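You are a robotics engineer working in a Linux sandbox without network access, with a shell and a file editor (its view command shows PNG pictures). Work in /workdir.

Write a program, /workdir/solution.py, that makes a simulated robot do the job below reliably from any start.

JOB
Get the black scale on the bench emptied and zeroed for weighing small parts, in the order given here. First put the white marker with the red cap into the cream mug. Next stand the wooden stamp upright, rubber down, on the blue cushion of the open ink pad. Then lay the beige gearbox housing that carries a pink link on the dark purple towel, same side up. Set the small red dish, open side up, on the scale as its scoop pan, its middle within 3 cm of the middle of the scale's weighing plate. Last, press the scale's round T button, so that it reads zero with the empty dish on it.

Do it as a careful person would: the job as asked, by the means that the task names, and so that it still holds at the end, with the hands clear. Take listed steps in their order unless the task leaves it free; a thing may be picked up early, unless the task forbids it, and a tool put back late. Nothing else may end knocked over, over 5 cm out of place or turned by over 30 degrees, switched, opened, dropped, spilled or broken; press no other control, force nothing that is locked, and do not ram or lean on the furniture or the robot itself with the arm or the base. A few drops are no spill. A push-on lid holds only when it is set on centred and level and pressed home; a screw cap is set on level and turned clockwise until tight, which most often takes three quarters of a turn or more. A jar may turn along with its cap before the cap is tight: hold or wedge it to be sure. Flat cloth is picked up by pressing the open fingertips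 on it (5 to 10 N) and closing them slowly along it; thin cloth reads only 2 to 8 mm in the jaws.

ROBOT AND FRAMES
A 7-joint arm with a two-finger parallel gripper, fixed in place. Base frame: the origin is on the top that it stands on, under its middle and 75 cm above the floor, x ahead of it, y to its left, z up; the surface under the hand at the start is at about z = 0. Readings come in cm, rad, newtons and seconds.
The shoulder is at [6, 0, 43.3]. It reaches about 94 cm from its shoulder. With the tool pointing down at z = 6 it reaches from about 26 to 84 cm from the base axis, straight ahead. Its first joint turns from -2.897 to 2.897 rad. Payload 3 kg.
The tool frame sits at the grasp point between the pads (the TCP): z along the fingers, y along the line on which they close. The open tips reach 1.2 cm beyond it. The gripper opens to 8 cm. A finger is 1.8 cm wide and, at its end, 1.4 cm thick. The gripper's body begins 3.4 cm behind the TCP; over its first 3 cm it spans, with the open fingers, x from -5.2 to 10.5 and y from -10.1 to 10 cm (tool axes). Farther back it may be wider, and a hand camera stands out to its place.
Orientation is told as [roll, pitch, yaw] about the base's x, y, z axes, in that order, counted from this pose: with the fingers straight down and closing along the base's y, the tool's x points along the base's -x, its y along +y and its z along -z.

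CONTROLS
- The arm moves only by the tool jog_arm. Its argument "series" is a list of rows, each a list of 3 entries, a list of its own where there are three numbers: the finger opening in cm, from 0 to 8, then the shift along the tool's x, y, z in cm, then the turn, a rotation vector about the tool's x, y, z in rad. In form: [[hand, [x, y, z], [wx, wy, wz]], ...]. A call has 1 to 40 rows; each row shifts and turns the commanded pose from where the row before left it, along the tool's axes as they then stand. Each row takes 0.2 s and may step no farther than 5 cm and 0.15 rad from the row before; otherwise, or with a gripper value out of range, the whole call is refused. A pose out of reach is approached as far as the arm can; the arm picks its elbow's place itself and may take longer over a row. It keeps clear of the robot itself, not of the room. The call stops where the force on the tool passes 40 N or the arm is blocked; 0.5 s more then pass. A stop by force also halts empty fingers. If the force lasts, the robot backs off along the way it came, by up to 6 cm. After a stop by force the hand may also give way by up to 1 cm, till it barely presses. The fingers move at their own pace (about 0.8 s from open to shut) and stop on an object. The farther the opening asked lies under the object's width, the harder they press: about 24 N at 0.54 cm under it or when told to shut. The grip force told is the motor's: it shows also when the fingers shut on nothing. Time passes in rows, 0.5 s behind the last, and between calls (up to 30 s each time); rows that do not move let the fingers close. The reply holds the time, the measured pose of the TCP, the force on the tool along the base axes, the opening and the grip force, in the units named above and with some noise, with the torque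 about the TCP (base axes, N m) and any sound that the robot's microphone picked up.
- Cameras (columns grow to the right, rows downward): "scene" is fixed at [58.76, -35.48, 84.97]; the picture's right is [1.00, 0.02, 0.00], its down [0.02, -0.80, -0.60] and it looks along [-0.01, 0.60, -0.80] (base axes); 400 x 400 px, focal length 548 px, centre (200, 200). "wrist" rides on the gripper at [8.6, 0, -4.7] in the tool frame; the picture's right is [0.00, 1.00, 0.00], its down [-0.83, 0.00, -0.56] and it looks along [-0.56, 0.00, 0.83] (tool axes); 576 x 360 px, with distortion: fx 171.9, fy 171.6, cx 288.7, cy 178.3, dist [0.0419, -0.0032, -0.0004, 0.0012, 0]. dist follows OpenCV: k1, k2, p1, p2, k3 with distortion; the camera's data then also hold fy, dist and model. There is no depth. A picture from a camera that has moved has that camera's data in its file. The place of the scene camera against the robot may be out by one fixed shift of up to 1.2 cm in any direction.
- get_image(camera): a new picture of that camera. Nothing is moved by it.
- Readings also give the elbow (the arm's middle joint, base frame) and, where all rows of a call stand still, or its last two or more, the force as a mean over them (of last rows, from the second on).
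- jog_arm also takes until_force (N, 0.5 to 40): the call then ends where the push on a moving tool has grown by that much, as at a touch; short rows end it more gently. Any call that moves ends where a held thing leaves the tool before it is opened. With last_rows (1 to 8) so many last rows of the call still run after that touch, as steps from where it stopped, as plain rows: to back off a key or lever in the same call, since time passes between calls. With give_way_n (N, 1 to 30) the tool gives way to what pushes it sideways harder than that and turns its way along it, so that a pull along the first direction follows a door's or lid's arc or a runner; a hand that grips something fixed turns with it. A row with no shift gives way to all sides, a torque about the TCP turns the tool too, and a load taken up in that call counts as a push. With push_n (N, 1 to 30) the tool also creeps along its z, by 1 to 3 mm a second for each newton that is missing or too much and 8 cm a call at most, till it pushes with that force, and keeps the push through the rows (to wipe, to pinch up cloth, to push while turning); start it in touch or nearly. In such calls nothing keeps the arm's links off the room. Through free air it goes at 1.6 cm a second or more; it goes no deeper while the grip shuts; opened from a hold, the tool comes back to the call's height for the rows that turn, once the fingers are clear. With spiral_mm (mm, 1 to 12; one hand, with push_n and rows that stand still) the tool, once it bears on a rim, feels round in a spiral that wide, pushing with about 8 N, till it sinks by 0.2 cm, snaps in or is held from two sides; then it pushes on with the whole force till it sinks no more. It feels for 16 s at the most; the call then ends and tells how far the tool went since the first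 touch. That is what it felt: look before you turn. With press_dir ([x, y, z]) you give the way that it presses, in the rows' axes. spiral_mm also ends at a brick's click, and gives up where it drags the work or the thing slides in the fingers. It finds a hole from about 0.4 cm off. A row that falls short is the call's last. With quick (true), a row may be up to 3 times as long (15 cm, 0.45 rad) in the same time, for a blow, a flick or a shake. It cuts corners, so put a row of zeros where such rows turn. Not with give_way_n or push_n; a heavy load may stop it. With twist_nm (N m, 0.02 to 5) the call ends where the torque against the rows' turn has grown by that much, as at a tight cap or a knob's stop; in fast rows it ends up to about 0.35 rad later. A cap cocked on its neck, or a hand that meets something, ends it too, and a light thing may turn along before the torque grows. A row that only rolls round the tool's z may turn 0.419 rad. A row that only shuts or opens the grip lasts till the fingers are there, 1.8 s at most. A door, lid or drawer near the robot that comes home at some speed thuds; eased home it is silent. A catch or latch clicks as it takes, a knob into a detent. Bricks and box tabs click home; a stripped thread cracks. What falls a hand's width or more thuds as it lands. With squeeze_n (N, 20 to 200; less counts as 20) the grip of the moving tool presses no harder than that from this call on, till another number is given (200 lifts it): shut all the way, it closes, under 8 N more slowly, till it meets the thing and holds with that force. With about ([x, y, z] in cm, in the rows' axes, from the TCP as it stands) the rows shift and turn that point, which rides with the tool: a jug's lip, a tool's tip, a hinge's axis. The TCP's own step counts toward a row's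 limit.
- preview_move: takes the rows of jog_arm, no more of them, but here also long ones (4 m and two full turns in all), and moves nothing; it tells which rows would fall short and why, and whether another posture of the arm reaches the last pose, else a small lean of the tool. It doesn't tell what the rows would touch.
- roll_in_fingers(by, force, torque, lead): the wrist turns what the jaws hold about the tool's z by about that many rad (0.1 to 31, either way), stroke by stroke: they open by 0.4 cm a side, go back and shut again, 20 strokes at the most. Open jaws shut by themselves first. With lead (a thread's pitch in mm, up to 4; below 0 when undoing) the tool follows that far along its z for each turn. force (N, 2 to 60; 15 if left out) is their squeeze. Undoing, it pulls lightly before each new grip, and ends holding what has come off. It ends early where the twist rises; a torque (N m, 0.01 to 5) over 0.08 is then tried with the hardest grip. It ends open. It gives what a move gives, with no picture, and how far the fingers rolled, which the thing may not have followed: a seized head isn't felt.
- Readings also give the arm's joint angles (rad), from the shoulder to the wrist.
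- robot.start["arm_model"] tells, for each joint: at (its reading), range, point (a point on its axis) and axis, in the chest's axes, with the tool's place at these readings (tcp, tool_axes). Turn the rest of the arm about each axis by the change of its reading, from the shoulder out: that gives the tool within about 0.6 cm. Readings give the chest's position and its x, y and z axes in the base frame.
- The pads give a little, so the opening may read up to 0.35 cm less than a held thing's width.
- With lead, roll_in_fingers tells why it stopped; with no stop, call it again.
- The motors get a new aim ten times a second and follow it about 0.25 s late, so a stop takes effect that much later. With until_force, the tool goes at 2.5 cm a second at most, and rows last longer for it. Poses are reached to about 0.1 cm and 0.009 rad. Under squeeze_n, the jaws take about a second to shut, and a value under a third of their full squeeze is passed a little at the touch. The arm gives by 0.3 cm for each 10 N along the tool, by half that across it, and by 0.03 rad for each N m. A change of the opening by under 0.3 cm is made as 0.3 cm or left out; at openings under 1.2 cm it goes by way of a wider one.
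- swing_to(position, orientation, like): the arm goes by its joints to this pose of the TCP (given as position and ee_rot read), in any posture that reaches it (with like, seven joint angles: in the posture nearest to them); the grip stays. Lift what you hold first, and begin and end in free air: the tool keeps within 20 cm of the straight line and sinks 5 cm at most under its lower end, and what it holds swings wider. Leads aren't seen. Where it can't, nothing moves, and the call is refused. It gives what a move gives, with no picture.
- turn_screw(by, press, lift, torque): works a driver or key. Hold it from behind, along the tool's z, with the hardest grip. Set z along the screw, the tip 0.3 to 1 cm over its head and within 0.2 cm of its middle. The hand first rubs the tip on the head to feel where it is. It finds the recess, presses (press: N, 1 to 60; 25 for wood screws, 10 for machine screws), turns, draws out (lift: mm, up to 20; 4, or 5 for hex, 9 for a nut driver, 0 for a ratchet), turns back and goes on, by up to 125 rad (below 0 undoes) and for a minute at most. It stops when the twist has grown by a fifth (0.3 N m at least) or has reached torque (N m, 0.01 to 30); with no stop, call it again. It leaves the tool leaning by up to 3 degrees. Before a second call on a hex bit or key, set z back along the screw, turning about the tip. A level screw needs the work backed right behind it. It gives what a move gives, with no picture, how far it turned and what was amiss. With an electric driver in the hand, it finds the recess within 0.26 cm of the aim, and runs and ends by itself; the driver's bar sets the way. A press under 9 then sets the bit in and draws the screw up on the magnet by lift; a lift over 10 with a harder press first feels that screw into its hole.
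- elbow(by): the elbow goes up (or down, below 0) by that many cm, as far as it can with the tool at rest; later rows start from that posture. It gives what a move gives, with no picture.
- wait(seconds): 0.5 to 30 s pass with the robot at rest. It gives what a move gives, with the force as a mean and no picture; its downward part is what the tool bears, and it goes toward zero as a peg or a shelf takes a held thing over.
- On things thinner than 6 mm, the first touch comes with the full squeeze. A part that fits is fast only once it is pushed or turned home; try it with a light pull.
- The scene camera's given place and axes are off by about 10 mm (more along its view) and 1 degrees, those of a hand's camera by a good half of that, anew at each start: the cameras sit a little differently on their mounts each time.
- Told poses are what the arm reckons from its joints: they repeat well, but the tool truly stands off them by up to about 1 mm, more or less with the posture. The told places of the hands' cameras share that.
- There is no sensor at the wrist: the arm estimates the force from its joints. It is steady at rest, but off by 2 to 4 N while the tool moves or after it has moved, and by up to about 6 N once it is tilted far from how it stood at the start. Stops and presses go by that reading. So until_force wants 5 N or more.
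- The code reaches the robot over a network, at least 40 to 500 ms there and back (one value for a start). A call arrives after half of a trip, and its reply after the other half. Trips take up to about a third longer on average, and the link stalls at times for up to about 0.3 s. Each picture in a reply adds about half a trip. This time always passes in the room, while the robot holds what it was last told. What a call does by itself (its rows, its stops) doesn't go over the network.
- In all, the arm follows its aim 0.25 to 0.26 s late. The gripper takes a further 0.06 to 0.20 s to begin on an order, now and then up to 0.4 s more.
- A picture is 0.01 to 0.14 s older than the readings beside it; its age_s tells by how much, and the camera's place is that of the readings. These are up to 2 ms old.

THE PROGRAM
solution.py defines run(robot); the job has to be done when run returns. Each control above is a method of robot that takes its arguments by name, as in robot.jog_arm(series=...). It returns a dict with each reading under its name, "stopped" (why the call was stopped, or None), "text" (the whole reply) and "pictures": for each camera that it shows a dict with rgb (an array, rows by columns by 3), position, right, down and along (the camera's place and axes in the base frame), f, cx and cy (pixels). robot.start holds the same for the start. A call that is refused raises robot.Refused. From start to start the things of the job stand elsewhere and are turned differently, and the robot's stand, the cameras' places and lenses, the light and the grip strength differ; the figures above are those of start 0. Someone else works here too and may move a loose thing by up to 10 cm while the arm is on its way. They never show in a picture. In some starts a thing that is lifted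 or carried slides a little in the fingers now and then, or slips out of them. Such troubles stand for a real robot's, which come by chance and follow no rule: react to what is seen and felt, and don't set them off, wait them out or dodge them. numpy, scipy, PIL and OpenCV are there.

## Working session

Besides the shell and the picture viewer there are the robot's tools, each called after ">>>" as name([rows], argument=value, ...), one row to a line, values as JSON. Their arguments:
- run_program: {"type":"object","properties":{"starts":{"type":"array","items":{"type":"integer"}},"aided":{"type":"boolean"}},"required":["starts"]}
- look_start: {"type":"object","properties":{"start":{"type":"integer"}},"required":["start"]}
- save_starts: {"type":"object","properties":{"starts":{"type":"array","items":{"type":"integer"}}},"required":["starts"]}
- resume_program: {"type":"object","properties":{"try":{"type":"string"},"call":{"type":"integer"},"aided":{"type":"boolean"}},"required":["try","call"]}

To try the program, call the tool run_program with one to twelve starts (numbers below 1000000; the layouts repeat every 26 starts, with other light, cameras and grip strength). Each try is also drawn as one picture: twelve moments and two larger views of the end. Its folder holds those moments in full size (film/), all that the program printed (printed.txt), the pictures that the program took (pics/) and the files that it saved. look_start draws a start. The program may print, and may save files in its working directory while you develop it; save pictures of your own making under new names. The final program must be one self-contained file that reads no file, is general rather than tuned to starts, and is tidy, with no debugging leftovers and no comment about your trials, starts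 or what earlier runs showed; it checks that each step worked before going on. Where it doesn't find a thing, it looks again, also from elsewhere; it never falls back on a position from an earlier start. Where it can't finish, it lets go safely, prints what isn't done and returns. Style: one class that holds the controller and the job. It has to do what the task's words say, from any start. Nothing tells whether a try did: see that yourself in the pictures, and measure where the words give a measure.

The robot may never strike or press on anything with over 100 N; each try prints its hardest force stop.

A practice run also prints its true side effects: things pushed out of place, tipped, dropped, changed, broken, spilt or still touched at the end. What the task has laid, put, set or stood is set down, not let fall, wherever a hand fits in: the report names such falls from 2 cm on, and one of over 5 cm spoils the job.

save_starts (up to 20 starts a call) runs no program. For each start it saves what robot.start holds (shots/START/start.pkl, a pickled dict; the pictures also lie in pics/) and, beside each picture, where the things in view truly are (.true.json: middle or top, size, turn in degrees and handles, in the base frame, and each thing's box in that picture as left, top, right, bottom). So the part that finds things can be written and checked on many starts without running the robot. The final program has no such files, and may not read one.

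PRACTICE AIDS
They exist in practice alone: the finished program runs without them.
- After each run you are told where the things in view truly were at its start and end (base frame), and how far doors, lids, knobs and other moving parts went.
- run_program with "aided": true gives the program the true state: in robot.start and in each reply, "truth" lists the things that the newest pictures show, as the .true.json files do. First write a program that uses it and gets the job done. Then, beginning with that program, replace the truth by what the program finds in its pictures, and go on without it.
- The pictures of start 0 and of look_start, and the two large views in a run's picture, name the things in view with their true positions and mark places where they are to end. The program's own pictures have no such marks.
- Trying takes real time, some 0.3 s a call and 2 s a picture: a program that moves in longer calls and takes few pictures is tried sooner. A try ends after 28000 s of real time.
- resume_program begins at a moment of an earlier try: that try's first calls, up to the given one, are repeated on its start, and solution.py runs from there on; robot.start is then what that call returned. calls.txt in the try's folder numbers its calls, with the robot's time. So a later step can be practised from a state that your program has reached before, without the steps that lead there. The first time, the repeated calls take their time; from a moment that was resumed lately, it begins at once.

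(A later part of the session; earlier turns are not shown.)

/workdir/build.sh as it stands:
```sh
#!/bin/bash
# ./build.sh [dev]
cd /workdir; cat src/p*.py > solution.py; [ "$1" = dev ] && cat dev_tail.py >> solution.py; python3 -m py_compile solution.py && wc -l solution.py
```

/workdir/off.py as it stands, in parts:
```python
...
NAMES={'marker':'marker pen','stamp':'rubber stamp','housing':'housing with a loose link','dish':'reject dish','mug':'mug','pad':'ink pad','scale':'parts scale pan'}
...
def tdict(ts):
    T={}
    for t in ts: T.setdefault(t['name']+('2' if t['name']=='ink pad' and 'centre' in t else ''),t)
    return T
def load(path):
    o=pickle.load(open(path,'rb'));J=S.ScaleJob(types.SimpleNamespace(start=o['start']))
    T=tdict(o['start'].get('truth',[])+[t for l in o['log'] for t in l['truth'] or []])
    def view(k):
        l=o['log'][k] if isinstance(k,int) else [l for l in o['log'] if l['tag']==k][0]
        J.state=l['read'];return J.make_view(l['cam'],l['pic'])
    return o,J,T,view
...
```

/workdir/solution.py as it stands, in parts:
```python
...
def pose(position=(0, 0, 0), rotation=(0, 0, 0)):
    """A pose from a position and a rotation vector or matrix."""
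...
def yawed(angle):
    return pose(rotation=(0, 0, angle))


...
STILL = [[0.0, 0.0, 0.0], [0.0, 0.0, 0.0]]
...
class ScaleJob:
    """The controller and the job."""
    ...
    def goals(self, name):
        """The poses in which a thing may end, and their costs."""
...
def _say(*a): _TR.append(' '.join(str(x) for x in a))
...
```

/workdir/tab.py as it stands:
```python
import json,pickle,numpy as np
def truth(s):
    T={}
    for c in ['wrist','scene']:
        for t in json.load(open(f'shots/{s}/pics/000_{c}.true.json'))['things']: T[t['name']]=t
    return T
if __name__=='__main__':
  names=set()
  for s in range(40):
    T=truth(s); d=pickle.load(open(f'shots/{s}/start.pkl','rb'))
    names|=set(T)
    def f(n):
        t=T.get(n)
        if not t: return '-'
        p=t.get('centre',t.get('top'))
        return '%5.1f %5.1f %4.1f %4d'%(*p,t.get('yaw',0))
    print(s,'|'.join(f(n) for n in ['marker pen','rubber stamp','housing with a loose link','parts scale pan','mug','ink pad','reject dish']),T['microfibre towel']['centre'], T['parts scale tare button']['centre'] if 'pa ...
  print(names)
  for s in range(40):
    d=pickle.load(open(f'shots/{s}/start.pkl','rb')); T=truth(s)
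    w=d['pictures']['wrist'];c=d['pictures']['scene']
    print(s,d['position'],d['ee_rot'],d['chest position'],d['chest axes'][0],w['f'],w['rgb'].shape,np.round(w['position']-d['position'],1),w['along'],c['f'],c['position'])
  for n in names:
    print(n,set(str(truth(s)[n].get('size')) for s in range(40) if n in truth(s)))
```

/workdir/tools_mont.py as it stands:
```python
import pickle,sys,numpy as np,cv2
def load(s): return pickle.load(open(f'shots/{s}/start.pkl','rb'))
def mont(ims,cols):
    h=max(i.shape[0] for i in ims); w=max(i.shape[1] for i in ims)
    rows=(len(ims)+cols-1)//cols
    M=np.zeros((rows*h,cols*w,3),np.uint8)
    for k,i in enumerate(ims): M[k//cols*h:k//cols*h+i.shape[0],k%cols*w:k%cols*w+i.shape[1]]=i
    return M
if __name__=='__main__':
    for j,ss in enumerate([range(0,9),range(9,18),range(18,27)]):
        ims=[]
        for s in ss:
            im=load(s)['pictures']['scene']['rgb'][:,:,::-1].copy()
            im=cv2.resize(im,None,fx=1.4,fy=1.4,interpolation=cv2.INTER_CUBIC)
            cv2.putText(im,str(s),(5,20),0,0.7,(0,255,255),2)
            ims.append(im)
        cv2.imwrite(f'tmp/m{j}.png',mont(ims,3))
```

```bash
cd /workdir && cat t_vis.py t_scene.py; (timeout 550 python3 t_plan.py marker,stamp,dish > /tmp/f1.txt 2>&1 & timeout 550 python3 t_scene.py > /tmp/f2.txt 2>&1; wait); cut -c1-200 /tmp/f1.txt; tail -30 /tmp/f2.txt | cut -c1-200
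```

```text
from off import *
E={}
for f in sorted(glob.glob('runs/005_start*/out.pkl')):
    o,J,T,view=load(f);t0=time.time()
    V=[view(k) for k in('s0','s1','s2','s3')];c=T['parts scale pan']['top']
    ok=J.calibrate(V,c)
    for n,vs in (('scale',V),('marker',V),('stamp',V),('housing',V),('pad',['pad']),('mug',['mug','mug2']),('dish',['dish'])):
        vs=[view(k) if isinstance(k,str) else k for k in vs];t=true_pose(T,n)
        r=J.search(n,vs,t[:3,3]+[2,-1,0],14,3)
        q,p=r[0];J.things[n]=p;e=err(n,p,t)
        p2=J.fit(n,p,vs,(0,1,2,5),sizes=(0.4,0.2)) if len(vs)>1 else p
        E.setdefault(n,[]).append(np.r_[e,q,max([x[0] for x in r[1:] if S.gap(x[1],p)[0]>2]+[0]),err(n,p2,t)[:3]])
    print(ok,"%.1fs"%(time.time()-t0),end=" ")
for n,e in E.items():
    e=np.array(e);print(n,'x y z yaw q q2 | free z');print(e.T[[0,1,3,4,5,8]])
from off import *
from tab import truth
for s in range(40):
    st=pickle.load(open(f'shots/{s}/start.pkl','rb'));J=S.ScaleJob(types.SimpleNamespace(start=st))
    T=tdict([t for c in('scene','wrist') for t in __import__('json').load(open(f'shots/{s}/pics/000_{c}.true.json'))['things']])
    v=J.make_view('scene',st['pictures']['scene']);line='%2d'%s;t0=time.time()
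    for n in('scale','mug','pad','dish'):
        r=J.search(n,[v]);t=true_pose(T,n)
        d=[np.linalg.norm((p-t)[:2,3]) for q,p in r]
        line+=' | %s q%.2f d%.1f other %.2f'%(n,r[0][0],d[0],max([q for (q,p),dd in zip(r,d) if dd>7]+[0]))+(' BAD' if d[0]>6 else '') if r else ' | NONE'
    if 'BAD' in line or 'NONE' in line or s<4: print(line,'%.1fs'%(time.time()-t0))
 0 | ma #54 o2.5 cl0.2/2.1>1.3 r68>46 lean23>50 sp2.9>2.9 2s | st #337 o5.5 cl4.1/7.4>8.9 r78>72 lean0>0 sp3.1>2.7 4s | di #5 o8.0 cl13.9/9.7>4.1 r58>75 lean0>0 sp2.5>2.8 1s
 1 | ma #50 o2.5 cl0.3/2.4>1.4 r49>54 lean11>61 sp2.8>3.0 2s | st #369 o5.5 cl3.4/4.9>6.6 r59>73 lean0>0 sp2.2>2.7 6s | di #5 o8.0 cl24.5/18.4>3.3 r28>56 lean0>0 sp1.7>2.7 1s
 2 | ma #59 o3.4 cl3.0/3.7>1.3 r71>45 lean34>38 sp-1.8>1.0 3s | st #279 o5.5 cl4.2/4.1>19.8 r68>86 lean39>39 sp2.4>3.0 4s | di #9 o2.8 cl11.6/6.5>15.3 r30>67 lean6>6 sp2.2>2.7 1s
 3 | ma #55 o3.4 cl2.4/1.6>1.3 r59>28 lean23>50 sp2.9>1.9 3s | st #341 o5.5 cl7.2/5.4>27.2 r70>85 lean29>29 sp2.1>3.2 4s | di #0 o8.0 cl14.0/9.7>25.3 r36>65 lean0>0 sp-0.5>-0.4 1s
 4 | ma #23 o3.4 cl3.7/2.4>1.3 r60>25 lean23>50 sp3.1>2.1 2s | st #37 o5.5 cl3.7/5.3>21.6 r69>83 lean29>29 sp1.8>2.8 4s | di #10 o8.0 cl8.6/1.7>19.2 r36>65 lean17>17 sp0.6>1.2 1s
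 5 | ma #50 o2.5 cl0.4/2.3>1.4 r49>32 lean11>61 sp2.8>2.8 2s | st #66 o5.5 cl3.4/7.9>22.7 r60>80 lean14>14 sp1.9>0.7 6s | di #5 o8.0 cl7.4/2.6>9.9 r37>56 lean0>0 sp-0.7>-0.4 1s
 6 | ma #23 o3.4 cl0.5/2.4>1.3 r62>46 lean23>50 sp2.7>2.7 3s | st #242 o5.5 cl3.7/7.3>16.9 r74>83 lean14>14 sp1.7>0.1 4s | di #5 o8.0 cl14.5/13.0>14.5 r36>70 lean0>0 sp0.6>1.2 1s
 7 | ma #54 o2.5 cl0.3/2.4>1.3 r59>59 lean23>50 sp2.9>3.3 2s | st #354 o5.5 cl3.8/7.8>8.2 r71>79 lean14>14 sp2.3>1.2 4s | di #5 o8.0 cl21.9/19.2>10.4 r35>65 lean0>0 sp1.2>1.2 1s
 8 | ma #54 o2.5 cl0.2/1.5>1.3 r59>53 lean23>50 sp2.9>2.7 2s | st #133 o5.5 cl2.8/5.5>14.0 r67>83 lean29>29 sp3.2>2.4 5s | di #20 o8.0 cl10.2/8.9>4.7 r29>65 lean17>17 sp1.9>1.2 1s
 9 | ma #54 o2.5 cl0.2/2.1>1.3 r59>31 lean23>50 sp2.9>2.7 2s | st #65 o5.5 cl2.9/7.4>19.5 r69>78 lean0>0 sp0.8>0.4 5s | di #0 o8.0 cl15.4/12.3>18.1 r47>65 lean0>0 sp3.2>2.8 1s
10 | ma #50 o2.5 cl0.3/2.4>1.4 r49>28 lean11>61 sp2.8>1.4 2s | st #304 o5.5 cl4.1/7.6>21.0 r61>67 lean0>0 sp3.0>2.0 6s | di #5 o8.0 cl8.6/6.8>15.2 r31>56 lean0>0 sp-1.0>-0.4 1s
11 | ma #23 o3.4 cl2.4/1.8>1.3 r63>35 lean23>50 sp3.0>3.1 3s | st #183 o5.5 cl5.6/4.1>15.2 r73>87 lean39>39 sp2.6>3.2 3s | di #0 o8.0 cl6.3/2.5>12.8 r49>70 lean0>0 sp2.1>2.8 1s
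12 | ma #27 o3.4 cl4.7/1.2>1.3 r58>35 lean34>38 sp-0.3>1.2 4s | st #0 o5.5 cl4.1/7.6>12.0 r63>62 lean0>0 sp0.2>1.7 6s | di #5 o8.0 cl9.6/5.0>10.3 r38>56 lean0>0 sp2.4>2.7 1s
13 | ma #54 o2.5 cl0.2/2.1>1.3 r68>43 lean23>50 sp2.9>3.0 2s | st #1 o5.5 cl5.2/8.1>16.3 r78>72 lean0>0 sp2.8>3.1 5s | di #5 o8.0 cl11.3/7.5>15.1 r52>75 lean0>0 sp1.8>1.3 1s
14 | ma #51 o3.4 cl0.6/2.2>1.4 r59>27 lean11>61 sp2.9>1.5 4s | st #245 o5.5 cl4.4/5.4>23.7 r69>83 lean29>29 sp2.3>2.8 4s | di #5 o8.0 cl21.9/16.3>19.8 r46>65 lean0>0 sp-1.1>-0.4 1s
15 | ma #55 o3.4 cl2.7/2.4>1.3 r64>45 lean23>50 sp2.9>2.9 3s | st #311 o5.5 cl5.2/4.2>18.1 r76>87 lean39>39 sp3.3>3.0 3s | di #0 o8.0 cl9.3/5.5>14.8 r53>70 lean0>0 sp3.1>2.8 1s
16 | ma #55 o3.4 cl1.8/2.3>1.3 r68>49 lean23>50 sp2.9>2.9 4s | st #340 o5.5 cl4.8/3.6>11.2 r83>85 lean29>29 sp0.7>-0.4 2s | di #0 o8.0 cl14.3/10.1>11.4 r44>75 lean0>0 sp3.0>2.8 1s
17 | ma #54 o2.5 cl0.2/2.1>1.3 r59>42 lean23>50 sp2.9>3.0 3s | st #336 o5.5 cl3.0/7.4>10.6 r70>62 lean0>0 sp1.7>2.3 6s | di #0 o8.0 cl15.9/5.6>13.0 r32>65 lean0>0 sp1.7>1.2 1s
18 | ma #54 o2.5 cl0.2/2.1>1.3 r59>30 lean23>50 sp2.9>2.9 3s | st #50 o5.5 cl4.2/5.7>17.7 r71>82 lean14>14 sp0.1>-0.0 4s | di #0 o8.0 cl6.6/2.2>16.3 r35>65 lean0>0 sp0.6>1.2 1s
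19 | ma #50 o2.5 cl0.3/2.4>1.4 r49>30 lean11>61 sp2.8>2.7 4s | st #0 o5.5 cl6.1/8.5>9.4 r63>55 lean0>0 sp2.7>2.2 7s | di #0 o8.0 cl21.1/18.8>12.8 r43>56 lean0>0 sp-0.5>-0.4 1s
20 | ma #54 o2.5 cl0.2/2.1>1.3 r59>40 lean23>50 sp2.9>2.8 2s | st #272 o5.5 cl4.0/7.5>9.0 r68>64 lean0>0 sp3.0>1.8 6s | di #5 o8.0 cl11.2/9.7>14.9 r33>65 lean0>0 sp0.3>-0.4 1s
21 | ma #50 o2.5 cl0.4/2.3>1.4 r50>24 lean11>61 sp2.9>1.9 4s | st #117 o5.5 cl6.6/5.5>32.9 r63>84 lean29>29 sp2.8>2.7 4s | di #0 o8.0 cl7.6/2.9>23.2 r26>56 lean0>0 sp2.2>2.8 1s
22 | ma #54 o2.5 cl0.2/2.1>1.3 r64>64 lean23>50 sp2.9>2.4 2s | st #277 o5.5 cl2.8/6.0>5.3 r75>86 lean29>29 sp-1.9>3.3 3s | di #5 o8.0 cl15.0/12.3>7.0 r34>70 lean0>0 sp1.1>1.2 1s
23 | ma #54 o2.5 cl0.2/2.1>1.3 r59>53 lean23>50 sp2.9>3.0 3s | st #353 o5.5 cl2.9/7.4>10.8 r70>77 lean0>0 sp1.4>2.3 5s | di #0 o8.0 cl21.7/18.8>15.8 r50>65 lean0>0 sp0.5>1.2 1s
24 | ma #55 o3.4 cl1.4/1.9>1.3 r68>46 lean23>50 sp2.9>2.1 4s | st #114 o5.5 cl5.2/5.6>3.3 r81>69 lean14>14 sp-0.4>0.1 2s | di #0 o8.0 cl15.9/12.2>14.5 r35>75 lean0>0 sp-1.0>-0.3 1s
25 | ma #54 o2.5 cl0.2/2.1>1.3 r59>27 lean23>50 sp2.9>1.8 3s | st #64 o5.5 cl3.0/7.4>14.4 r69>67 lean0>0 sp1.7>2.4 6s | di #0 o8.0 cl13.7/7.9>7.1 r43>65 lean0>0 sp1.2>1.2 1s
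 0 | scale q0.65 d1.0 other 0.20 | mug q0.92 d1.5 other 0.50 | pad q1.00 d1.4 other 0.00 | dish q0.92 d2.4 other 0.18 1.4s
 1 | scale q0.93 d1.7 other 0.62 | mug q0.96 d3.0 other 0.29 | pad q0.91 d2.2 other 0.91 | dish q0.86 d52.0 other 0.86 BAD 2.1s
 2 | scale q0.94 d91.2 other 0.94 BAD | mug q0.86 d2.7 other 0.41 | pad q1.00 d2.1 other 0.98 | dish q0.91 d3.9 other 0.51 2.2s
 3 | scale q0.90 d1.5 other 0.46 | mug q0.88 d0.6 other 0.50 | pad q0.99 d1.5 other 0.93 | dish q0.83 d1.0 other 0.14 2.1s
 7 | scale q0.85 d75.0 other 0.85 BAD | mug q0.96 d3.4 other 0.48 | pad q0.99 d4.2 other 0.73 | dish q0.83 d3.9 other 0.17 2.1s
 8 | scale q0.54 d47.3 other 0.54 BAD | mug q0.90 d1.0 other 0.29 | pad q1.00 d0.5 other 0.66 | dish q0.80 d2.5 other 0.36 1.9s
10 | scale q0.74 d3.7 other 0.44 | mug q0.97 d8.0 other 0.97 BAD | pad q1.00 d6.0 other 0.86 BAD | dish q0.17 d30.8 other 0.17 BAD 2.2s
17 | scale q0.66 d57.2 other 0.66 BAD | mug q0.91 d0.2 other 0.42 | pad q1.00 d0.4 other 0.00 | dish q0.86 d0.5 other 0.42 1.9s
19 | scale q0.76 d46.2 other 0.76 BAD | mug q0.89 d0.6 other 0.45 | pad q1.00 d0.9 other 0.00 | dish q0.87 d0.4 other 0.34 1.9s
21 | scale q0.74 d88.2 other 0.74 BAD | mug q0.87 d2.5 other 0.44 | pad q1.00 d2.4 other 0.00 | dish q0.85 d3.2 other 0.37 1.7s
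24 | scale q0.86 d0.9 other 0.43 | mug q0.86 d1.5 other 0.46 | pad q0.99 d2.0 other 0.79 | dish q0.84 d42.0 other 0.84 BAD 1.9s
25 | scale q0.46 d12.1 other 0.46 BAD | mug q0.91 d0.9 other 0.21 | pad q1.00 d1.6 other 0.99 | dish q0.87 d1.0 other 0.51 1.8s
28 | scale q0.69 d1.6 other 0.60 | mug q0.86 d1.1 other 0.33 | pad q1.00 d1.3 other 0.52 | dish q0.90 d37.6 other 0.90 BAD 1.5s
30 | scale q0.85 d1.5 other 0.51 | mug q0.94 d3.0 other 0.39 | pad q1.00 d2.3 other 0.96 | dish q0.89 d49.0 other 0.89 BAD 1.9s
34 | scale q0.82 d6.8 other 0.28 BAD | mug q0.80 d6.4 other 0.36 BAD | pad q0.42 d10.7 other 0.42 BAD | dish q0.77 d3.2 other 0.14 1.7s
36 | scale q0.95 d44.3 other 0.95 BAD | mug q0.89 d1.1 other 0.32 | pad q0.86 d2.0 other 0.53 | dish q0.87 d1.3 other 0.18 1.6s
39 | scale q0.88 d78.1 other 0.88 BAD | mug q0.87 d1.6 other 0.52 | pad q1.00 d0.9 other 0.64 | dish q0.84 d1.7 other 0.60 1.9s
```

```bash
cd /workdir && ls runs | tr '\n' ' '; python3 t_vis.py 2>&1 | tail -50 | cut -c1-150; cat > /tmp/mv.py <<'E'
import sys; sys.path.insert(0,'/workdir')
from off import *
for f in sorted(glob.glob('runs/0[01]*_start*/out.pkl')):
    o=pickle.load(open(f,'rb'))
    last={}
    for k,l in enumerate([dict(truth=o['start'].get('truth'),tag='start')]+o['log']):
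        for n,t in tdict(l['truth'] or []).items():
            c=np.array(t.get('centre',t.get('top',[0,0,0])),float)
            if n in last and np.linalg.norm(c-last[n])>1.0:
                short=[a for a,b in NAMES.items() if b==n]
                if not(short and (short[0] in l.get('J',{}).get('handled',()) or short[0]==l.get('J',{}).get('held') or ':'+short[0] in l['tag'] and ('put' in l['tag'] or 'in_place' in l['tag']))): print(f[5:16],k-1,l['tag'],n,last[n],c)
            last[n]=c
E
python3 /tmp/mv.py | cut -c1-150 | head -40
```

```text
003_start9 004_start0 005_start1 005_start12 005_start15 005_start16 005_start17 005_start2 005_start21 005_start25 005_start3 005_start4 005_start6 005_start8 006_start0 007_start0 008_start0 008_start1 008_start2 009_start0 009_start1 009_start10 009_start3 009_start4 009_start5 009_start6 009_start7 009_start8 009_start9 010_start1 010_start11 010_start3 010_start5 010_start8 010_start9 True 6.1s True 5.8s True 6.3s True 6.6s True 5.6s True 6.1s True 6.9s True 7.4s True 5.6s True 5.2s True 6.9s True 6.4s scale x y z yaw q q2 | free z
[[-0.07 -0.16 -0.09 -0.   -0.06 -0.13 -0.15 -0.25 -0.12 -0.04 -0.1  -0.07]
 [-0.14 -0.21 -0.16 -0.16 -0.12 -0.2   0.05 -0.11  0.06 -0.05 -0.16 -0.15]
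 [ 0.16 -0.02  1.04 -0.54  0.28  0.26 -0.64 -0.05 -0.05  0.35 -0.04  0.18]
 [ 0.78  0.76  0.76  0.78  0.78  0.79  0.78  0.75  0.78  0.79  0.78  0.78]
 [ 0.    0.    0.    0.    0.    0.    0.    0.    0.    0.    0.    0.  ]
 [-0.23 -0.38 -0.46 -0.31 -0.31 -0.48 -0.5  -0.83 -0.66 -0.25 -0.53 -0.38]]
marker x y z yaw q q2 | free z
[[-0.07 -0.07  0.02 -0.06  0.    0.03 -0.09 -0.09 -0.02  0.03  0.04 -0.01]
 [-0.14 -0.1   0.04 -0.15 -0.04 -0.07  0.06  0.06  0.09  0.17  0.26 -0.07]
 [-0.41 -0.32  0.39 -0.89 -0.25 -0.95 -0.74 -0.38 -0.55  0.14 -0.1  -0.33]
 [ 0.85  0.86  0.86  0.84  0.84  0.77  0.84  0.84  0.8   0.82  0.8   0.85]
 [ 0.5   0.51  0.51  0.49  0.49  0.45  0.2   0.5   0.48  0.    0.49  0.23]
 [ 0.12  0.27  0.09  0.05  0.04 -0.12 -0.13 -0.11 -0.19 -0.08 -0.14 -0.06]]
stamp x y z yaw q q2 | free z
[[ 0.02 -0.16 -0.14  0.13 -0.02 -0.02 -0.05 -0.17 -0.11  0.08 -0.11  0.  ]
 [ 0.03  0.09  0.22 -0.07  0.13  0.01  0.04  0.03  0.02  0.07  0.05  0.03]
 [ 2.25  2.73 -1.7  -2.93  0.79 -0.04 -0.77 -1.16  2.81 -2.86 -0.85 -0.85]
 [ 0.93  0.92  0.91  0.89  0.92  0.91  0.91  0.91  0.9   0.93  0.92  0.92]
 [ 0.69  0.69  0.66  0.61  0.65  0.69  0.7   0.69  0.7   0.68  0.68  0.68]
 [-0.    0.02 -0.02 -0.02  0.04  0.08 -0.   -0.14 -0.14  0.12 -0.13 -0.04]]
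housing x y z yaw q q2 | free z
[[-0.04  0.03 -0.02  0.1   0.03 -0.02  0.04  0.06  0.11 -0.04 -0.   -0.01]
 [-0.02 -0.05  0.01  0.03 -0.02 -0.04 -0.14 -0.04 -0.03 -0.    0.   -0.03]
 [ 0.3   0.64  0.5  -0.55  0.14  0.1   0.01 -0.12  0.19 -0.42  0.07  0.41]
 [ 0.87  0.87  0.8   0.86  0.86  0.86  0.86  0.85  0.83  0.84  0.86  0.84]
 [ 0.    0.    0.    0.    0.    0.    0.    0.    0.    0.    0.    0.  ]
 [-0.14 -0.01 -0.22 -0.23 -0.04 -0.43 -0.24 -0.26 -0.51 -0.19 -0.15 -0.22]]
pad x y z yaw q q2 | free z
[[-0.1  -0.07  0.09  0.09  0.05 -0.12  0.02  0.04 -0.02 -0.06  0.02  0.02]
 [-0.07 -0.    0.06 -0.17  0.03  0.01 -0.03  0.02 -0.2   0.02 -0.07 -0.04]
 [-0.02  1.01  0.46 -1.13  0.13  0.12  0.46 -0.14  0.02  1.46 -0.48  0.66]
 [ 1.    1.    1.    1.    1.    1.    1.    1.    1.    0.99  1.    1.  ]
 [ 0.    0.    0.    0.    0.    0.    0.    0.    0.    0.    0.    0.  ]
 [ 0.    0.    0.    0.    0.    0.    0.    0.    0.    0.    0.    0.  ]]
mug x y z yaw q q2 | free z
[[ 0.    0.08  0.12 -0.07 -0.04 -0.05  0.09 -0.32 -0.26  0.03  0.03  0.04]
 [ 0.09  0.06  0.14 -0.05 -0.    0.09  0.08  0.17  0.14  0.15  0.11 -0.09]
 [-0.18  0.74  1.13 -0.75 -1.45  0.63  0.71 -3.41 -1.4   1.2   0.31 -0.39]
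 [ 0.89  0.87  0.83  0.93  0.89  0.84  0.89  0.85  0.86  0.87  0.87  0.9 ]
 [ 0.    0.    0.    0.    0.    0.    0.    0.    0.    0.    0.    0.  ]
 [-0.01 -0.21 -0.26 -0.19 -0.03 -0.17 -0.44 -0.5  -0.44 -0.23 -0.32 -0.19]]
dish x y z yaw q q2 | free z
[[-0.09 -0.08 -0.04  0.02  0.03 -0.34 -0.19 -0.1  -0.07  0.03 -0.08 -0.09]
 [ 0.01  0.05  0.17  0.04 -0.04 -0.02  0.13  0.14  0.17 -0.01 -0.06  0.01]
 [ 0.42  0.15  0.47 -0.8   0.99  0.4   0.13 -0.01 -0.54  0.87  1.   -0.4 ]
 [ 0.96  0.94  0.9   0.93  0.95  0.9   0.92  0.89  0.91  0.96  0.94  0.94]
 [ 0.    0.    0.    0.    0.    0.    0.    0.    0.    0.    0.    0.  ]
 [ 0.    0.    0.    0.    0.    0.    0.    0.    0.    0.    0.    0.  ]]Traceback (most recent call last):
  File "/tmp/mv.py", line 6, in <module>
    for k,l in enumerate([dict(truth=o['start'].get('truth'),tag='start')]+o['log']):
                                     ~^^^^^^^^^
TypeError: list indices must be integers or slices, not str
```

```bash
cd /workdir && sed -i "s#runs/0\[01\]\*_start\*#runs/0[01][06789]_start*#" /tmp/mv.py && python3 /tmp/mv.py | cut -c1-150 | head -40
```

```text
006_start0/ 2 locate:scale crank link [16.2 56.5  0.2] [71.4 23.7  3.5]
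006_start0/ 3 locate:scale toy motor [46.7 45.9  2.2] [59.4 37.6  2.2]
006_start0/ 13 locate:scale toy motor [59.4 37.6  2.2] [56.6 50.5  2.2]
006_start0/ 14 locate:scale crank link [71.4 23.7  3.5] [15.3 59.   0.2]
006_start0/ 14 locate:scale toy motor [56.6 50.5  2.2] [51.6 50.3  2.2]
006_start0/ 15 locate:scale crank link [15.3 59.   0.2] [-4.7 45.6  0.2]
006_start0/ 16 locate:scale motor cover [-10.5  38.6   0.6] [15.  33.2  0.6]
006_start0/ 16 locate:scale crank link [-4.7 45.6  0.2] [16.2 56.5  0.2]
006_start0/ 17 locate:scale toy motor [51.6 50.3  2.2] [49.3 41.7  2.2]
006_start0/ 18 locate:scale crank link [16.2 56.5  0.2] [71.4 23.7  3.5]
006_start0/ 18 locate:scale toy motor [49.3 41.7  2.2] [51.9 37.4  2.2]
007_start0/ 8 locate:mug toy motor [59.4 37.6  2.2] [54.4 37.5  2.2]
007_start0/ 9 locate:mug toy motor [54.4 37.5  2.2] [51.9 37.4  2.2]
007_start0/ 11 locate:pad toy motor [51.9 37.4  2.2] [59.4 37.6  2.2]
007_start0/ 16 put:marker toy motor [59.4 37.6  2.2] [56.9 37.6  2.2]
007_start0/ 17 locate:mug toy motor [56.9 37.6  2.2] [54.4 37.5  2.2]
007_start0/ 19 locate:mug toy motor [54.4 37.5  2.2] [59.4 37.6  2.2]
007_start0/ 24 locate:mug toy motor [59.4 37.6  2.2] [56.6 50.5  2.2]
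007_start0/ 25 locate:mug crank link [71.4 23.7  3.5] [15.3 59.   0.2]
007_start0/ 25 locate:mug toy motor [56.6 50.5  2.2] [51.6 50.3  2.2]
007_start0/ 26 locate:mug crank link [15.3 59.   0.2] [-4.7 45.6  0.2]
007_start0/ 27 locate:mug motor cover [-10.5  38.6   0.6] [15.  33.2  0.6]
007_start0/ 27 locate:mug crank link [-4.7 45.6  0.2] [16.2 56.5  0.2]
007_start0/ 28 locate:mug motor cover [15.  33.2  0.6] [-3.5 35.6  0.6]
007_start0/ 28 locate:mug crank link [16.2 56.5  0.2] [-4.7 45.6  0.2]
007_start0/ 30 locate:mug toy motor [51.6 50.3  2.2] [51.9 37.4  2.2]
007_start0/ 30 locate:mug motor cover [-3.5 35.6  0.6] [15.  33.2  0.6]
007_start0/ 31 locate:mug crank link [-4.7 45.6  0.2] [71.4 23.7  3.5]
007_start0/ 32 locate:mug toy motor [51.9 37.4  2.2] [59.4 37.6  2.2]
007_start0/ 33 put:marker toy motor [59.4 37.6  2.2] [51.9 37.4  2.2]
007_start0/ 34 locate:mug toy motor [51.9 37.4  2.2] [54.4 37.5  2.2]
007_start0/ 36 locate:mug toy motor [54.4 37.5  2.2] [59.4 37.6  2.2]
007_start0/ 41 locate:mug toy motor [59.4 37.6  2.2] [56.6 50.5  2.2]
007_start0/ 42 locate:mug crank link [71.4 23.7  3.5] [15.3 59.   0.2]
007_start0/ 42 locate:mug toy motor [56.6 50.5  2.2] [51.6 50.3  2.2]
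007_start0/ 43 locate:mug motor cover [15.  33.2  0.6] [-10.5  38.6   0.6]
007_start0/ 43 locate:mug crank link [15.3 59.   0.2] [-4.7 45.6  0.2]
007_start0/ 44 locate:mug motor cover [-10.5  38.6   0.6] [15.  33.2  0.6]
007_start0/ 44 locate:mug crank link [-4.7 45.6  0.2] [16.2 56.5  0.2]
007_start0/ 45 locate:mug toy motor [51.6 50.3  2.2] [49.3 41.7  2.2]Exception ignored on flushing sys.stdout:
BrokenPipeError: [Errno 32] Broken pipe
```

```bash
cd /workdir && sed -i "s#            if n in last and#            if (n in NAMES.values() or 'towel' in n) and n in last and#" /tmp/mv.py && python3 /tmp/mv.py | cut -c1-150 | head -40
```

```text
007_start0/ 61 locate:mug marker pen [39.5 29.7 15.3] [39.4 24.9  1. ]
007_start0/ 68 pick:marker/locate:marker marker pen [39.4 24.9  3.5] [39.4 24.8  1. ]
007_start0/ 73 pick:marker/locate:marker marker pen [39.4 24.8  3.5] [39.1 25.1  1. ]
009_start0/ 32 in_place:housing/locate:housing microfibre towel [30.1 49.8  0.9] [33.1 49.   1.1]
009_start10 33 in_place:housing/locate:housing microfibre towel [10.1 49.8  0.9] [12.5 50.4  0.9]
009_start4/ 33 in_place:housing/locate:housing microfibre towel [20.1 49.8  0.9] [21.2 50.3  0.9]
009_start6/ 34 in_place:housing/locate:housing microfibre towel [25.1 49.8  0.9] [29.2 50.2  1.3]
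010_start8/ 34 pick:stamp/locate:stamp rubber stamp [69.  24.2  8.2] [78.  15.   1.6]
010_start9/ 32 in_place:housing/locate:housing microfibre towel [20.1 49.8  0.9] [19.5 47.8  0.9]
010_start9/ 37 pick:dish/locate:dish reject dish [48.3 21.5  3.8] [52.2 22.2  1.3]
```

```bash
cd /workdir && cat > mkfault.py <<'E'
"appends a fault table (practice only) to the dev build"
import sys,pickle,ast
F=ast.literal_eval(sys.argv[1]);tab={}
for s,f in F.items():
    st=pickle.load(open(f'shots/{s}/start.pkl','rb'));tab[int(st['pictures']['scene']['position'][0]*100+st['pictures']['scene']['position'][1]*1e4)]=f
open('solution.py','a').write('''
_FAULTS = %r
def _faults(self):
    if not hasattr(self, '_f'):
        p = self.robot.start['pictures']['scene']['position']; self._f = list(_FAULTS.get(int(p[0] * 100 + p[1] * 1e4), [])); _say('faults', self._f)
    return self._f
_mv = ScaleJob.move
def _move(self, path, *a, **k):
    for f in _faults(self):
        if f[0] == 'drop' and self.held == f[1] and len(path) > 3 and self._ctx[-1].startswith('put'):
            self._f.remove(f); n = max(1, int(f[2] * len(path))); _mv(self, path[:n], *a, **k); _say('FAULT', f)
            self.robot.jog_arm(series=[[min(8, self.grasp.width + 1.5), *STILL]] * 3); self.state = self.robot.jog_arm(series=[[0.0, *STILL]] * 4)
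            return _mv(self, path[n - 1:], *a, **k)
    return _mv(self, path, *a, **k)
ScaleJob.move = _move
_adv = ScaleJob.best_grasp
def _best(self, name, goals):
    for f in list(_faults(self)):
        if f[0] == 'shift' and name == f[1]:
            self._f.remove(f); _say('FAULT', f); P = self.things[f[2]]
            self.things[f[2]] = pose((f[3], f[4], 0)) @ pose(P[:3, 3]) @ yawed(f[5]) @ pose(-P[:3, 3]) @ P
            if f[2] != name: goals[0][:] = self.things[f[2]] @ np.linalg.inv(P) @ goals[0]
    return _adv(self, name, goals)
ScaleJob.best_grasp = _best
''' % tab)
E
./build.sh dev && python3 mkfault.py "{2:[('drop','marker',0.4),('shift','dish','dish',5,-6,0.4)],12:[('drop','stamp',0.5),('shift','housing','towel',-7,5,0.0)],13:[('drop','housing',0.3),('shift','marker','mug',-6,-6,0.3)],14:[('drop','dish',0.7),('shift','stamp','pad',-6,-5,0.3)],16:[('drop','stamp',0.15)],18:[('drop','marker',0.8),('drop','housing',0.85)]}" && python3 -m py_compile solution.py
```

```text
1215 solution.py
```

>>> run_program(starts=[2,12,13,14,16,18], aided=true)

```text
start 2: the program ran to its end; ended at 408 s after 183 calls; force stops 0; side effects: none; picture: runs/011_start2/film.png
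truly, at the start (base frame, cm): marker pen middle [74.1, 22.7, 2.7], turned -88.0 degrees; mug middle [49.9, 5.4, 4.8], turned 93.0 degrees; rubber stamp middle [69.5, 25.6, 5.7], turned 86.0 degrees; ink pad top [92.5, 3.2, 1.4], turned 100.0 degrees; housing with a loose link middle [61.7, 26.8, 3.0], turned -179.0 degrees; microfibre towel middle [20.1, 49.8, 0.9], its own corners [[21.9, 53.3, 0.3], [8.1, 62.7, 0.1], [7.9, 37.5, 0.4], [31.1, 37.3, 0.8]], 73% lying open; reject dish middle [25.0, 18.5, 1.3], turned 85.0 degrees; parts scale pan top [67.0, 22.7, 1.8], turned 180.0 degrees; parts scale tare button middle [61.5, 33.1, 1.9], slid to -0.0 (shut 0.0, open 0.2); toy motor middle [39.3, 41.7, 2.2], turned -180.0 degrees; toy motor middle [41.8, 41.7, 2.2], turned -178.0 degrees; toy motor middle [41.9, 37.4, 2.2], turned -178.0 degrees; toy motor middle [39.2, 46.0, 2.2], turned -178.0 degrees; toy motor middle [36.7, 45.9, 2.2], turned -180.0 degrees; toy motor middle [44.3, 41.8, 2.2], turned -179.0 degrees; toy motor middle [41.7, 46.0, 2.2], turned -179.0 degrees
truly, at the end (base frame, cm): marker pen middle [49.9, 5.0, 7.1], turned 69.0 degrees; mug middle [49.9, 5.4, 4.8], turned 93.0 degrees; rubber stamp middle [92.7, 3.0, 5.3], turned 100.0 degrees; housing with a loose link middle [15.5, 48.6, 1.6], turned -180.0 degrees; microfibre towel middle [20.1, 49.8, 0.9], its own corners [[21.9, 53.3, 0.3], [8.1, 62.7, 0.0], [7.9, 37.5, 0.5], [31.1, 37.3, 0.8]], 73% lying open; reject dish middle [67.3, 22.6, 3.1], turned 90.0 degrees; parts scale pan top [67.0, 22.7, 1.8], turned 180.0 degrees; parts scale tare button middle [61.5, 33.1, 1.9], slid to -0.0 (shut 0.0, open 0.2); contact arm middle [70.0, 45.5, 7.6], turned to 100.0 degrees (shut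 -4.0, open 100.0); parts scale middle [67.0, 24.5, 0.9], turned 180.0 degrees; count key middle [59.4, 41.8, 1.8], slid to -0.0 (shut 0.0, open 0.2); piece counter middle [58.5, 40.0, 0.9], turned 180.0 degrees; zero key middle [57.0, 41.8, 1.8], slid to -0.0 (shut 0.0, open 0.2); motor tester middle [67.0, 50.0, 3.1], turned 180.0 degrees; toy motor middle [49.4, 37.6, 2.2], turned -179.0 degrees; test key middle [63.8, 52.8, 3.6], slid to -0.0 (shut 0.0, open 0.2)
truly, parts that move: parts scale tare button slides from 0 (shut) to 2 (open) mm: -0 at the start, -0 to 2 on the way, -0 at the end; contact arm turns from -4 (shut) to 100 (open) degrees: 100 at the start, 100 to 100 on the way, 100 at the end; test key slides from 0 (shut) to 2 (open) mm: -0 at the start, -0 to -0 on the way, -0 at the end; count key slides from 0 (shut) to 2 (open) mm: -0 at the start, -0 to -0 on the way, -0 at the end; zero key slides from 0 (shut) to 2 (open) mm: -0 at the start, -0 to -0 on the way, -0 at the end
Starting anew, since the marker slipped out of the fingers.
Starting anew, since the dish or a thing beside it was moved.
Done: the scale is emptied and reads zero with the dish on it.

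start 12: the program ran to its end; ended at 426 s after 209 calls; force stops 0; side effects: none; picture: runs/011_start12/film.png
truly, at the start (base frame, cm): marker pen middle [57.0, 16.2, 2.7], turned -180.0 degrees; mug middle [42.4, -4.1, 4.8], turned 4.0 degrees; rubber stamp middle [61.8, 28.9, 5.7], turned 39.0 degrees; ink pad top [68.3, 4.2, 1.4], turned -76.0 degrees; housing with a loose link middle [52.7, 25.4, 2.9], turned 180.0 degrees; microfibre towel middle [10.1, 49.8, 0.9], its own corners [[11.9, 53.3, 0.3], [-1.9, 62.7, 0.1], [-2.2, 37.5, 0.4], [21.0, 37.3, 0.8]], 73% lying open; reject dish middle [40.6, 16.7, 1.3], turned -16.0 degrees; parts scale pan top [57.0, 22.7, 1.8], turned 180.0 degrees; parts scale tare button middle [51.5, 33.1, 1.9], slid to -0.0 (shut 0.0, open 0.2); ink pad middle [71.8, 5.1, 0.8], turned -76.0 degrees; crank link middle [51.4, 23.8, 3.5], turned 180.0 degrees; parts scale middle [57.0, 24.5, 0.9], turned 180.0 degrees
truly, at the end (base frame, cm): mug middle [42.4, -4.1, 4.8], turned 4.0 degrees; rubber stamp middle [68.4, 4.2, 5.3], turned -79.0 degrees; ink pad top [68.3, 4.2, 1.4], turned -76.0 degrees; housing with a loose link middle [-0.1, 52.3, 1.9], turned -164.0 degrees; microfibre towel middle [10.1, 49.8, 0.9], its own corners [[11.9, 53.3, 0.3], [-2.5, 62.8, 0.3], [-2.9, 37.6, 1.1], [21.0, 37.3, 0.8]], 76% lying open; reject dish middle [56.5, 22.5, 3.1], turned -1.0 degrees; parts scale pan top [57.0, 22.7, 1.8], turned 180.0 degrees; parts scale tare button middle [51.5, 33.1, 1.9], slid to -0.0 (shut 0.0, open 0.2); contact arm middle [60.0, 45.6, 7.6], turned to 100.0 degrees (shut -4.0, open 100.0); parts scale middle [57.0, 24.5, 0.9], turned 180.0 degrees; count key middle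 [49.4, 41.8, 1.8], slid to -0.0 (shut 0.0, open 0.2); piece counter middle [48.5, 40.0, 0.9], turned 180.0 degrees; zero key middle [47.0, 41.8, 1.8], slid to -0.0 (shut 0.0, open 0.2); motor tester middle [57.0, 50.0, 3.1], turned 180.0 degrees; toy motor middle [39.4, 37.7, 2.2], turned -179.0 degrees; test key middle [53.8, 52.8, 3.6], slid to -0.0 (shut 0.0, open 0.2)
truly, parts that move: parts scale tare button slides from 0 (shut) to 2 (open) mm: -0 at the start, -0 to 1.5 on the way, -0 at the end; contact arm turns from -4 (shut) to 100 (open) degrees: 100 at the start, 100 to 100 on the way, 100 at the end; count key slides from 0 (shut) to 2 (open) mm: -0 at the start, -0 to -0 on the way, -0 at the end; zero key slides from 0 (shut) to 2 (open) mm: -0 at the start, -0 to -0 on the way, -0 at the end; test key slides from 0 (shut) to 2 (open) mm: -0 at the start, -0 to -0 on the way, -0 at the end
Starting anew, since the stamp slipped out of the fingers.
Done: the scale is emptied and reads zero with the dish on it.

start 13: the program ran to its end; ended at 353 s after 176 calls; force stops 0; side effects: none; picture: runs/011_start13/film.png
truly, at the start (base frame, cm): marker pen middle [77.0, 16.2, 2.7], turned 180.0 degrees; mug middle [48.9, 1.3, 4.8], turned -169.0 degrees; rubber stamp middle [80.8, 20.9, 5.7], turned -3.0 degrees; ink pad top [77.8, -5.1, 1.4], turned 175.0 degrees; housing with a loose link middle [72.8, 25.4, 2.9], turned 180.0 degrees; microfibre towel middle [30.1, 49.8, 0.9], its own corners [[31.9, 53.3, 0.3], [18.1, 62.7, 0.1], [17.9, 37.5, 0.4], [41.1, 37.3, 0.8]], 73% lying open; reject dish middle [53.1, 22.8, 1.3], turned -49.0 degrees; parts scale pan top [77.0, 22.7, 1.8], turned 180.0 degrees; parts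 scale tare button middle [71.5, 33.1, 1.9], slid to -0.0 (shut 0.0, open 0.2)
truly, at the end (base frame, cm): mug middle [48.9, 1.3, 4.8], turned -169.0 degrees; housing with a loose link middle [25.9, 48.4, 1.6], turned 179.0 degrees; microfibre towel middle [30.1, 49.8, 0.9], its own corners [[31.9, 53.3, 0.3], [18.1, 62.7, 0.0], [17.9, 37.5, 0.4], [41.1, 37.3, 0.8]], 73% lying open; reject dish middle [76.9, 22.4, 3.1], turned -90.0 degrees; parts scale pan top [77.0, 22.7, 1.8], turned 180.0 degrees; parts scale tare button middle [71.5, 33.1, 1.9], slid to -0.0 (shut 0.0, open 0.2); contact arm middle [80.0, 45.5, 7.6], turned to 100.0 degrees (shut -4.0, open 100.0); parts scale middle [77.0, 24.5, 0.9], turned 180.0 degrees; count key middle [69.4, 41.8, 1.8], slid to -0.0 (shut 0.0, open 0.2); piece counter middle [68.5, 40.0, 0.9], turned 180.0 degrees; zero key middle [67.0, 41.8, 1.8], slid to -0.0 (shut 0.0, open 0.2); motor tester middle [77.0, 50.0, 3.1], turned 180.0 degrees; toy motor middle [59.3, 37.6, 2.2], turned -179.0 degrees; test key middle [73.8, 52.8, 3.6], slid to -0.0 (shut 0.0, open 0.2); toy motor middle [59.3, 41.9, 2.2], turned -178.0 degrees; toy motor middle [56.9, 37.6, 2.2], turned -178.0 degrees
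truly, parts that move: parts scale tare button slides from 0 (shut) to 2 (open) mm: -0 at the start, -0 to 1.5 on the way, -0 at the end; contact arm turns from -4 (shut) to 100 (open) degrees: 100 at the start, 100 to 100 on the way, 100 at the end; count key slides from 0 (shut) to 2 (open) mm: -0 at the start, -0 to -0 on the way, -0 at the end; zero key slides from 0 (shut) to 2 (open) mm: -0 at the start, -0 to -0 on the way, -0 at the end; test key slides from 0 (shut) to 2 (open) mm: -0 at the start, -0 to -0 on the way, -0 at the end
Starting anew, since the mug is not where it was.
Starting anew, since the housing slipped out of the fingers.
Done: the scale is emptied and reads zero with the dish on it.

start 14: the program ran to its end; ended at 431 s after 205 calls; force stops 0; side effects: none; picture: runs/011_start14/film.png
truly, at the start (base frame, cm): marker pen middle [67.0, 16.2, 2.7], turned 180.0 degrees; mug middle [29.7, -8.2, 4.8], turned 179.0 degrees; rubber stamp middle [69.2, 27.4, 5.7], turned 113.0 degrees; ink pad top [89.0, 2.4, 1.4], turned 116.0 degrees; housing with a loose link middle [60.8, 26.4, 3.0], turned -178.0 degrees; microfibre towel middle [20.1, 49.8, 0.9], its own corners [[21.9, 53.3, 0.3], [8.1, 62.7, 0.1], [7.9, 37.5, 0.4], [31.1, 37.3, 0.8]], 73% lying open; reject dish middle [46.0, 22.3, 1.3], turned 148.0 degrees; parts scale pan top [67.0, 22.7, 1.8], turned 180.0 degrees; parts scale tare button middle [61.5, 33.1, 1.9], slid to -0.0 (shut 0.0, open 0.2); crank link middle [59.4, 24.8, 3.6], turned -179.0 degrees; toy motor middle [41.9, 37.4, 2.2], turned -178.0 degrees; toy motor middle [44.4, 37.5, 2.2], turned -179.0 degrees; toy motor middle [46.9, 37.6, 2.2], turned -178.0 degrees; toy motor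 middle [49.4, 37.6, 2.2], turned -179.0 degrees; toy motor middle [39.3, 41.7, 2.2], turned -180.0 degrees; toy motor middle [41.8, 41.7, 2.2], turned -178.0 degrees
truly, at the end (base frame, cm): marker pen middle [31.2, -6.7, 7.2], turned 99.0 degrees; mug middle [29.7, -8.2, 4.8], turned 179.0 degrees; housing with a loose link middle [15.7, 48.6, 1.6], turned -180.0 degrees; microfibre towel middle [20.1, 49.8, 0.9], its own corners [[21.9, 53.3, 0.3], [8.1, 62.7, 0.0], [7.9, 37.5, 0.4], [31.1, 37.3, 0.8]], 73% lying open; reject dish middle [67.6, 22.6, 3.1], turned 179.0 degrees; parts scale pan top [67.0, 22.7, 1.8], turned 180.0 degrees; parts scale tare button middle [61.5, 33.1, 1.9], slid to -0.0 (shut 0.0, open 0.2); contact arm middle [70.0, 45.5, 7.6], turned to 100.0 degrees (shut -4.0, open 100.0); count key middle [59.4, 41.8, 1.8], slid to -0.0 (shut 0.0, open 0.2); parts scale middle [67.0, 24.5, 0.9], turned 180.0 degrees; piece counter middle [58.5, 40.0, 0.9], turned 180.0 degrees; zero key middle [57.0, 41.8, 1.8], slid to -0.0 (shut 0.0, open 0.2); motor tester middle [67.0, 50.0, 3.1], turned 180.0 degrees; toy motor middle [49.4, 37.6, 2.2], turned -179.0 degrees; test key middle [63.8, 52.8, 3.6], slid to -0.0 (shut 0.0, open 0.2); toy motor middle [49.3, 41.9, 2.2], turned -179.0 degrees
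truly, parts that move: parts scale tare button slides from 0 (shut) to 2 (open) mm: -0 at the start, -0 to 1.5 on the way, -0 at the end; contact arm turns from -4 (shut) to 100 (open) degrees: 100 at the start, 100 to 100 on the way, 100 at the end; count key slides from 0 (shut) to 2 (open) mm: -0 at the start, -0 to -0 on the way, -0 at the end; zero key slides from 0 (shut) to 2 (open) mm: -0 at the start, -0 to -0 on the way, -0 at the end; test key slides from 0 (shut) to 2 (open) mm: -0 at the start, -0 to -0 on the way, -0 at the end
Starting anew, since the pad is not where it was.
Starting anew, since the stamp can't be brought to its place as it is held.
Starting anew, since the dish or a thing beside it was moved.
Starting anew, since the dish slipped out of the fingers.
Done: the scale is emptied and reads zero with the dish on it.

start 16: the program ran to its end; ended at 325 s after 160 calls; force stops 0; side effects: none; picture: runs/011_start16/film.png
truly, at the start (base frame, cm): marker pen middle [77.0, 16.2, 2.7], turned 180.0 degrees; mug middle [53.2, -10.4, 4.8], turned 172.0 degrees; rubber stamp middle [83.0, 30.1, 5.7], turned 109.0 degrees; ink pad top [90.8, 6.3, 1.4], turned -156.0 degrees; housing with a loose link middle [73.0, 27.9, 3.0], turned -164.0 degrees; microfibre towel middle [30.1, 49.8, 0.9], its own corners [[31.9, 53.3, 0.3], [18.1, 62.7, 0.1], [17.9, 37.5, 0.4], [41.1, 37.3, 0.8]], 73% lying open; reject dish middle [47.4, 14.2, 1.3], turned -171.0 degrees; parts scale pan top [77.0, 22.7, 1.8], turned 180.0 degrees; motor cover middle [15.0, 33.2, 0.6], turned -105.0 degrees; motor cover middle [9.2, 35.0, 0.6], turned -163.0 degrees; bare housing middle [15.4, 21.1, 1.1], turned 171.0 degrees; motor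 cover middle [2.8, 35.3, 0.6], turned 168.0 degrees; screw tray middle [2.5, 26.5, 0.8], turned -177.0 degrees
truly, at the end (base frame, cm): marker pen middle [53.8, -9.6, 7.1], turned 151.0 degrees; mug middle [53.2, -10.4, 4.8], turned 172.0 degrees; rubber stamp middle [90.6, 6.3, 5.3], turned 25.0 degrees; ink pad top [90.8, 6.3, 1.4], turned -156.0 degrees; housing with a loose link middle [25.5, 48.6, 1.6], turned 180.0 degrees; microfibre towel middle [30.1, 49.8, 0.9], its own corners [[31.9, 53.3, 0.3], [18.1, 62.7, 0.0], [17.9, 37.5, 0.5], [41.1, 37.3, 0.8]], 73% lying open; reject dish middle [77.1, 22.6, 3.1], turned 179.0 degrees; parts scale pan top [77.0, 22.7, 1.8], turned 180.0 degrees; parts scale tare button middle [71.5, 33.1, 1.9], slid to -0.0 (shut 0.0, open 0.2); contact arm middle [80.0, 45.5, 7.6], turned to 100.0 degrees (shut -4.0, open 100.0); parts scale middle [77.0, 24.5, 0.9], turned 180.0 degrees; count key middle [69.4, 41.8, 1.8], slid to -0.0 (shut 0.0, open 0.2); piece counter middle [68.5, 40.0, 0.9], turned 180.0 degrees; zero key middle [67.0, 41.8, 1.8], slid to -0.0 (shut 0.0, open 0.2); motor tester middle [77.0, 50.0, 3.1], turned 180.0 degrees; toy motor middle [59.4, 37.6, 2.2], turned -179.0 degrees
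truly, parts that move: contact arm turns from -4 (shut) to 100 (open) degrees: 100 at the start, 100 to 100 on the way, 100 at the end; count key slides from 0 (shut) to 2 (open) mm: -0 at the start, -0 to -0 on the way, -0 at the end; zero key slides from 0 (shut) to 2 (open) mm: -0 at the start, -0 to -0 on the way, -0 at the end; test key slides from 0 (shut) to 2 (open) mm: -0 at the start, -0 to -0 on the way, -0 at the end; parts scale tare button slides from 0 (shut) to 2 (open) mm: -0 at the start, -0 to 1.5 on the way, -0 at the end
Starting anew, since the stamp slipped out of the fingers.
Done: the scale is emptied and reads zero with the dish on it.

start 18: the program ran to its end; ended at 425 s after 201 calls; force stops 0; side effects: none; picture: runs/011_start18/film.png
truly, at the start (base frame, cm): marker pen middle [67.0, 16.2, 2.7], turned 180.0 degrees; mug middle [37.4, 10.0, 4.8], turned 61.0 degrees; rubber stamp middle [71.3, 27.3, 5.7], turned -18.0 degrees; ink pad top [87.8, 5.2, 1.4], turned -42.0 degrees; housing with a loose link middle [62.8, 25.4, 2.9], turned 180.0 degrees; microfibre towel middle [20.1, 49.8, 0.9], its own corners [[21.9, 53.3, 0.3], [8.1, 62.7, 0.1], [7.9, 37.5, 0.4], [31.1, 37.3, 0.8]], 73% lying open; reject dish middle [31.3, 24.1, 1.3], turned 76.0 degrees; parts scale pan top [67.0, 22.7, 1.8], turned 180.0 degrees; parts scale tare button middle [61.5, 33.1, 1.9], slid to -0.0 (shut 0.0, open 0.2); toy motor middle [36.7, 45.9, 2.2], turned -180.0 degrees; motor cover middle [5.0, 33.2, 0.6], turned -105.0 degrees; toy motor middle [39.2, 46.0, 2.2], turned -178.0 degrees; toy motor middle [39.3, 41.7, 2.2], turned -180.0 degrees; crank link middle [6.2, 56.5, 0.2], turned -110.0 degrees; crank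 link middle [5.3, 59.0, 0.2], turned 20.0 degrees; toy motor middle [41.7, 46.0, 2.2], turned -179.0 degrees
truly, at the end (base frame, cm): marker pen middle [36.4, 10.0, 7.2], turned 88.0 degrees; mug middle [37.4, 10.0, 4.8], turned 61.0 degrees; rubber stamp middle [87.7, 5.1, 5.3], turned -44.0 degrees; ink pad top [87.8, 5.2, 1.4], turned -42.0 degrees; housing with a loose link middle [15.8, 48.2, 1.6], turned 178.0 degrees; microfibre towel middle [20.1, 49.9, 0.8], its own corners [[22.0, 53.2, 0.3], [8.1, 62.7, 0.0], [7.6, 37.6, 0.4], [31.7, 37.6, 0.7]], 74% lying open; reject dish middle [66.9, 22.5, 3.1], turned 89.0 degrees; parts scale pan top [67.0, 22.7, 1.8], turned 180.0 degrees; parts scale tare button middle [61.5, 33.1, 1.9], slid to -0.0 (shut 0.0, open 0.2); contact arm middle [70.0, 45.5, 7.6], turned to 100.0 degrees (shut -4.0, open 100.0); parts scale middle [67.0, 24.5, 0.9], turned 180.0 degrees; count key middle [59.4, 41.8, 1.8], slid to -0.0 (shut 0.0, open 0.2); piece counter middle [58.5, 40.0, 0.9], turned 180.0 degrees; zero key middle [57.0, 41.8, 1.8], slid to -0.0 (shut 0.0, open 0.2); motor tester middle [67.0, 50.0, 3.1], turned 180.0 degrees; toy motor middle [49.4, 37.6, 2.2], turned -179.0 degrees
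truly, parts that move: parts scale tare button slides from 0 (shut) to 2 (open) mm: -0 at the start, -0 to 1.4 on the way, -0 at the end; contact arm turns from -4 (shut) to 100 (open) degrees: 100 at the start, 100 to 100 on the way, 100 at the end; count key slides from 0 (shut) to 2 (open) mm: -0 at the start, -0 to -0 on the way, -0 at the end; zero key slides from 0 (shut) to 2 (open) mm: -0 at the start, -0 to -0 on the way, -0 at the end; test key slides from 0 (shut) to 2 (open) mm: -0 at the start, -0 to -0 on the way, -0 at the end
Starting anew, since the marker slipped out of the fingers.
Starting anew, since the housing slipped out of the fingers.
Done: the scale is emptied and reads zero with the dish on it.
```

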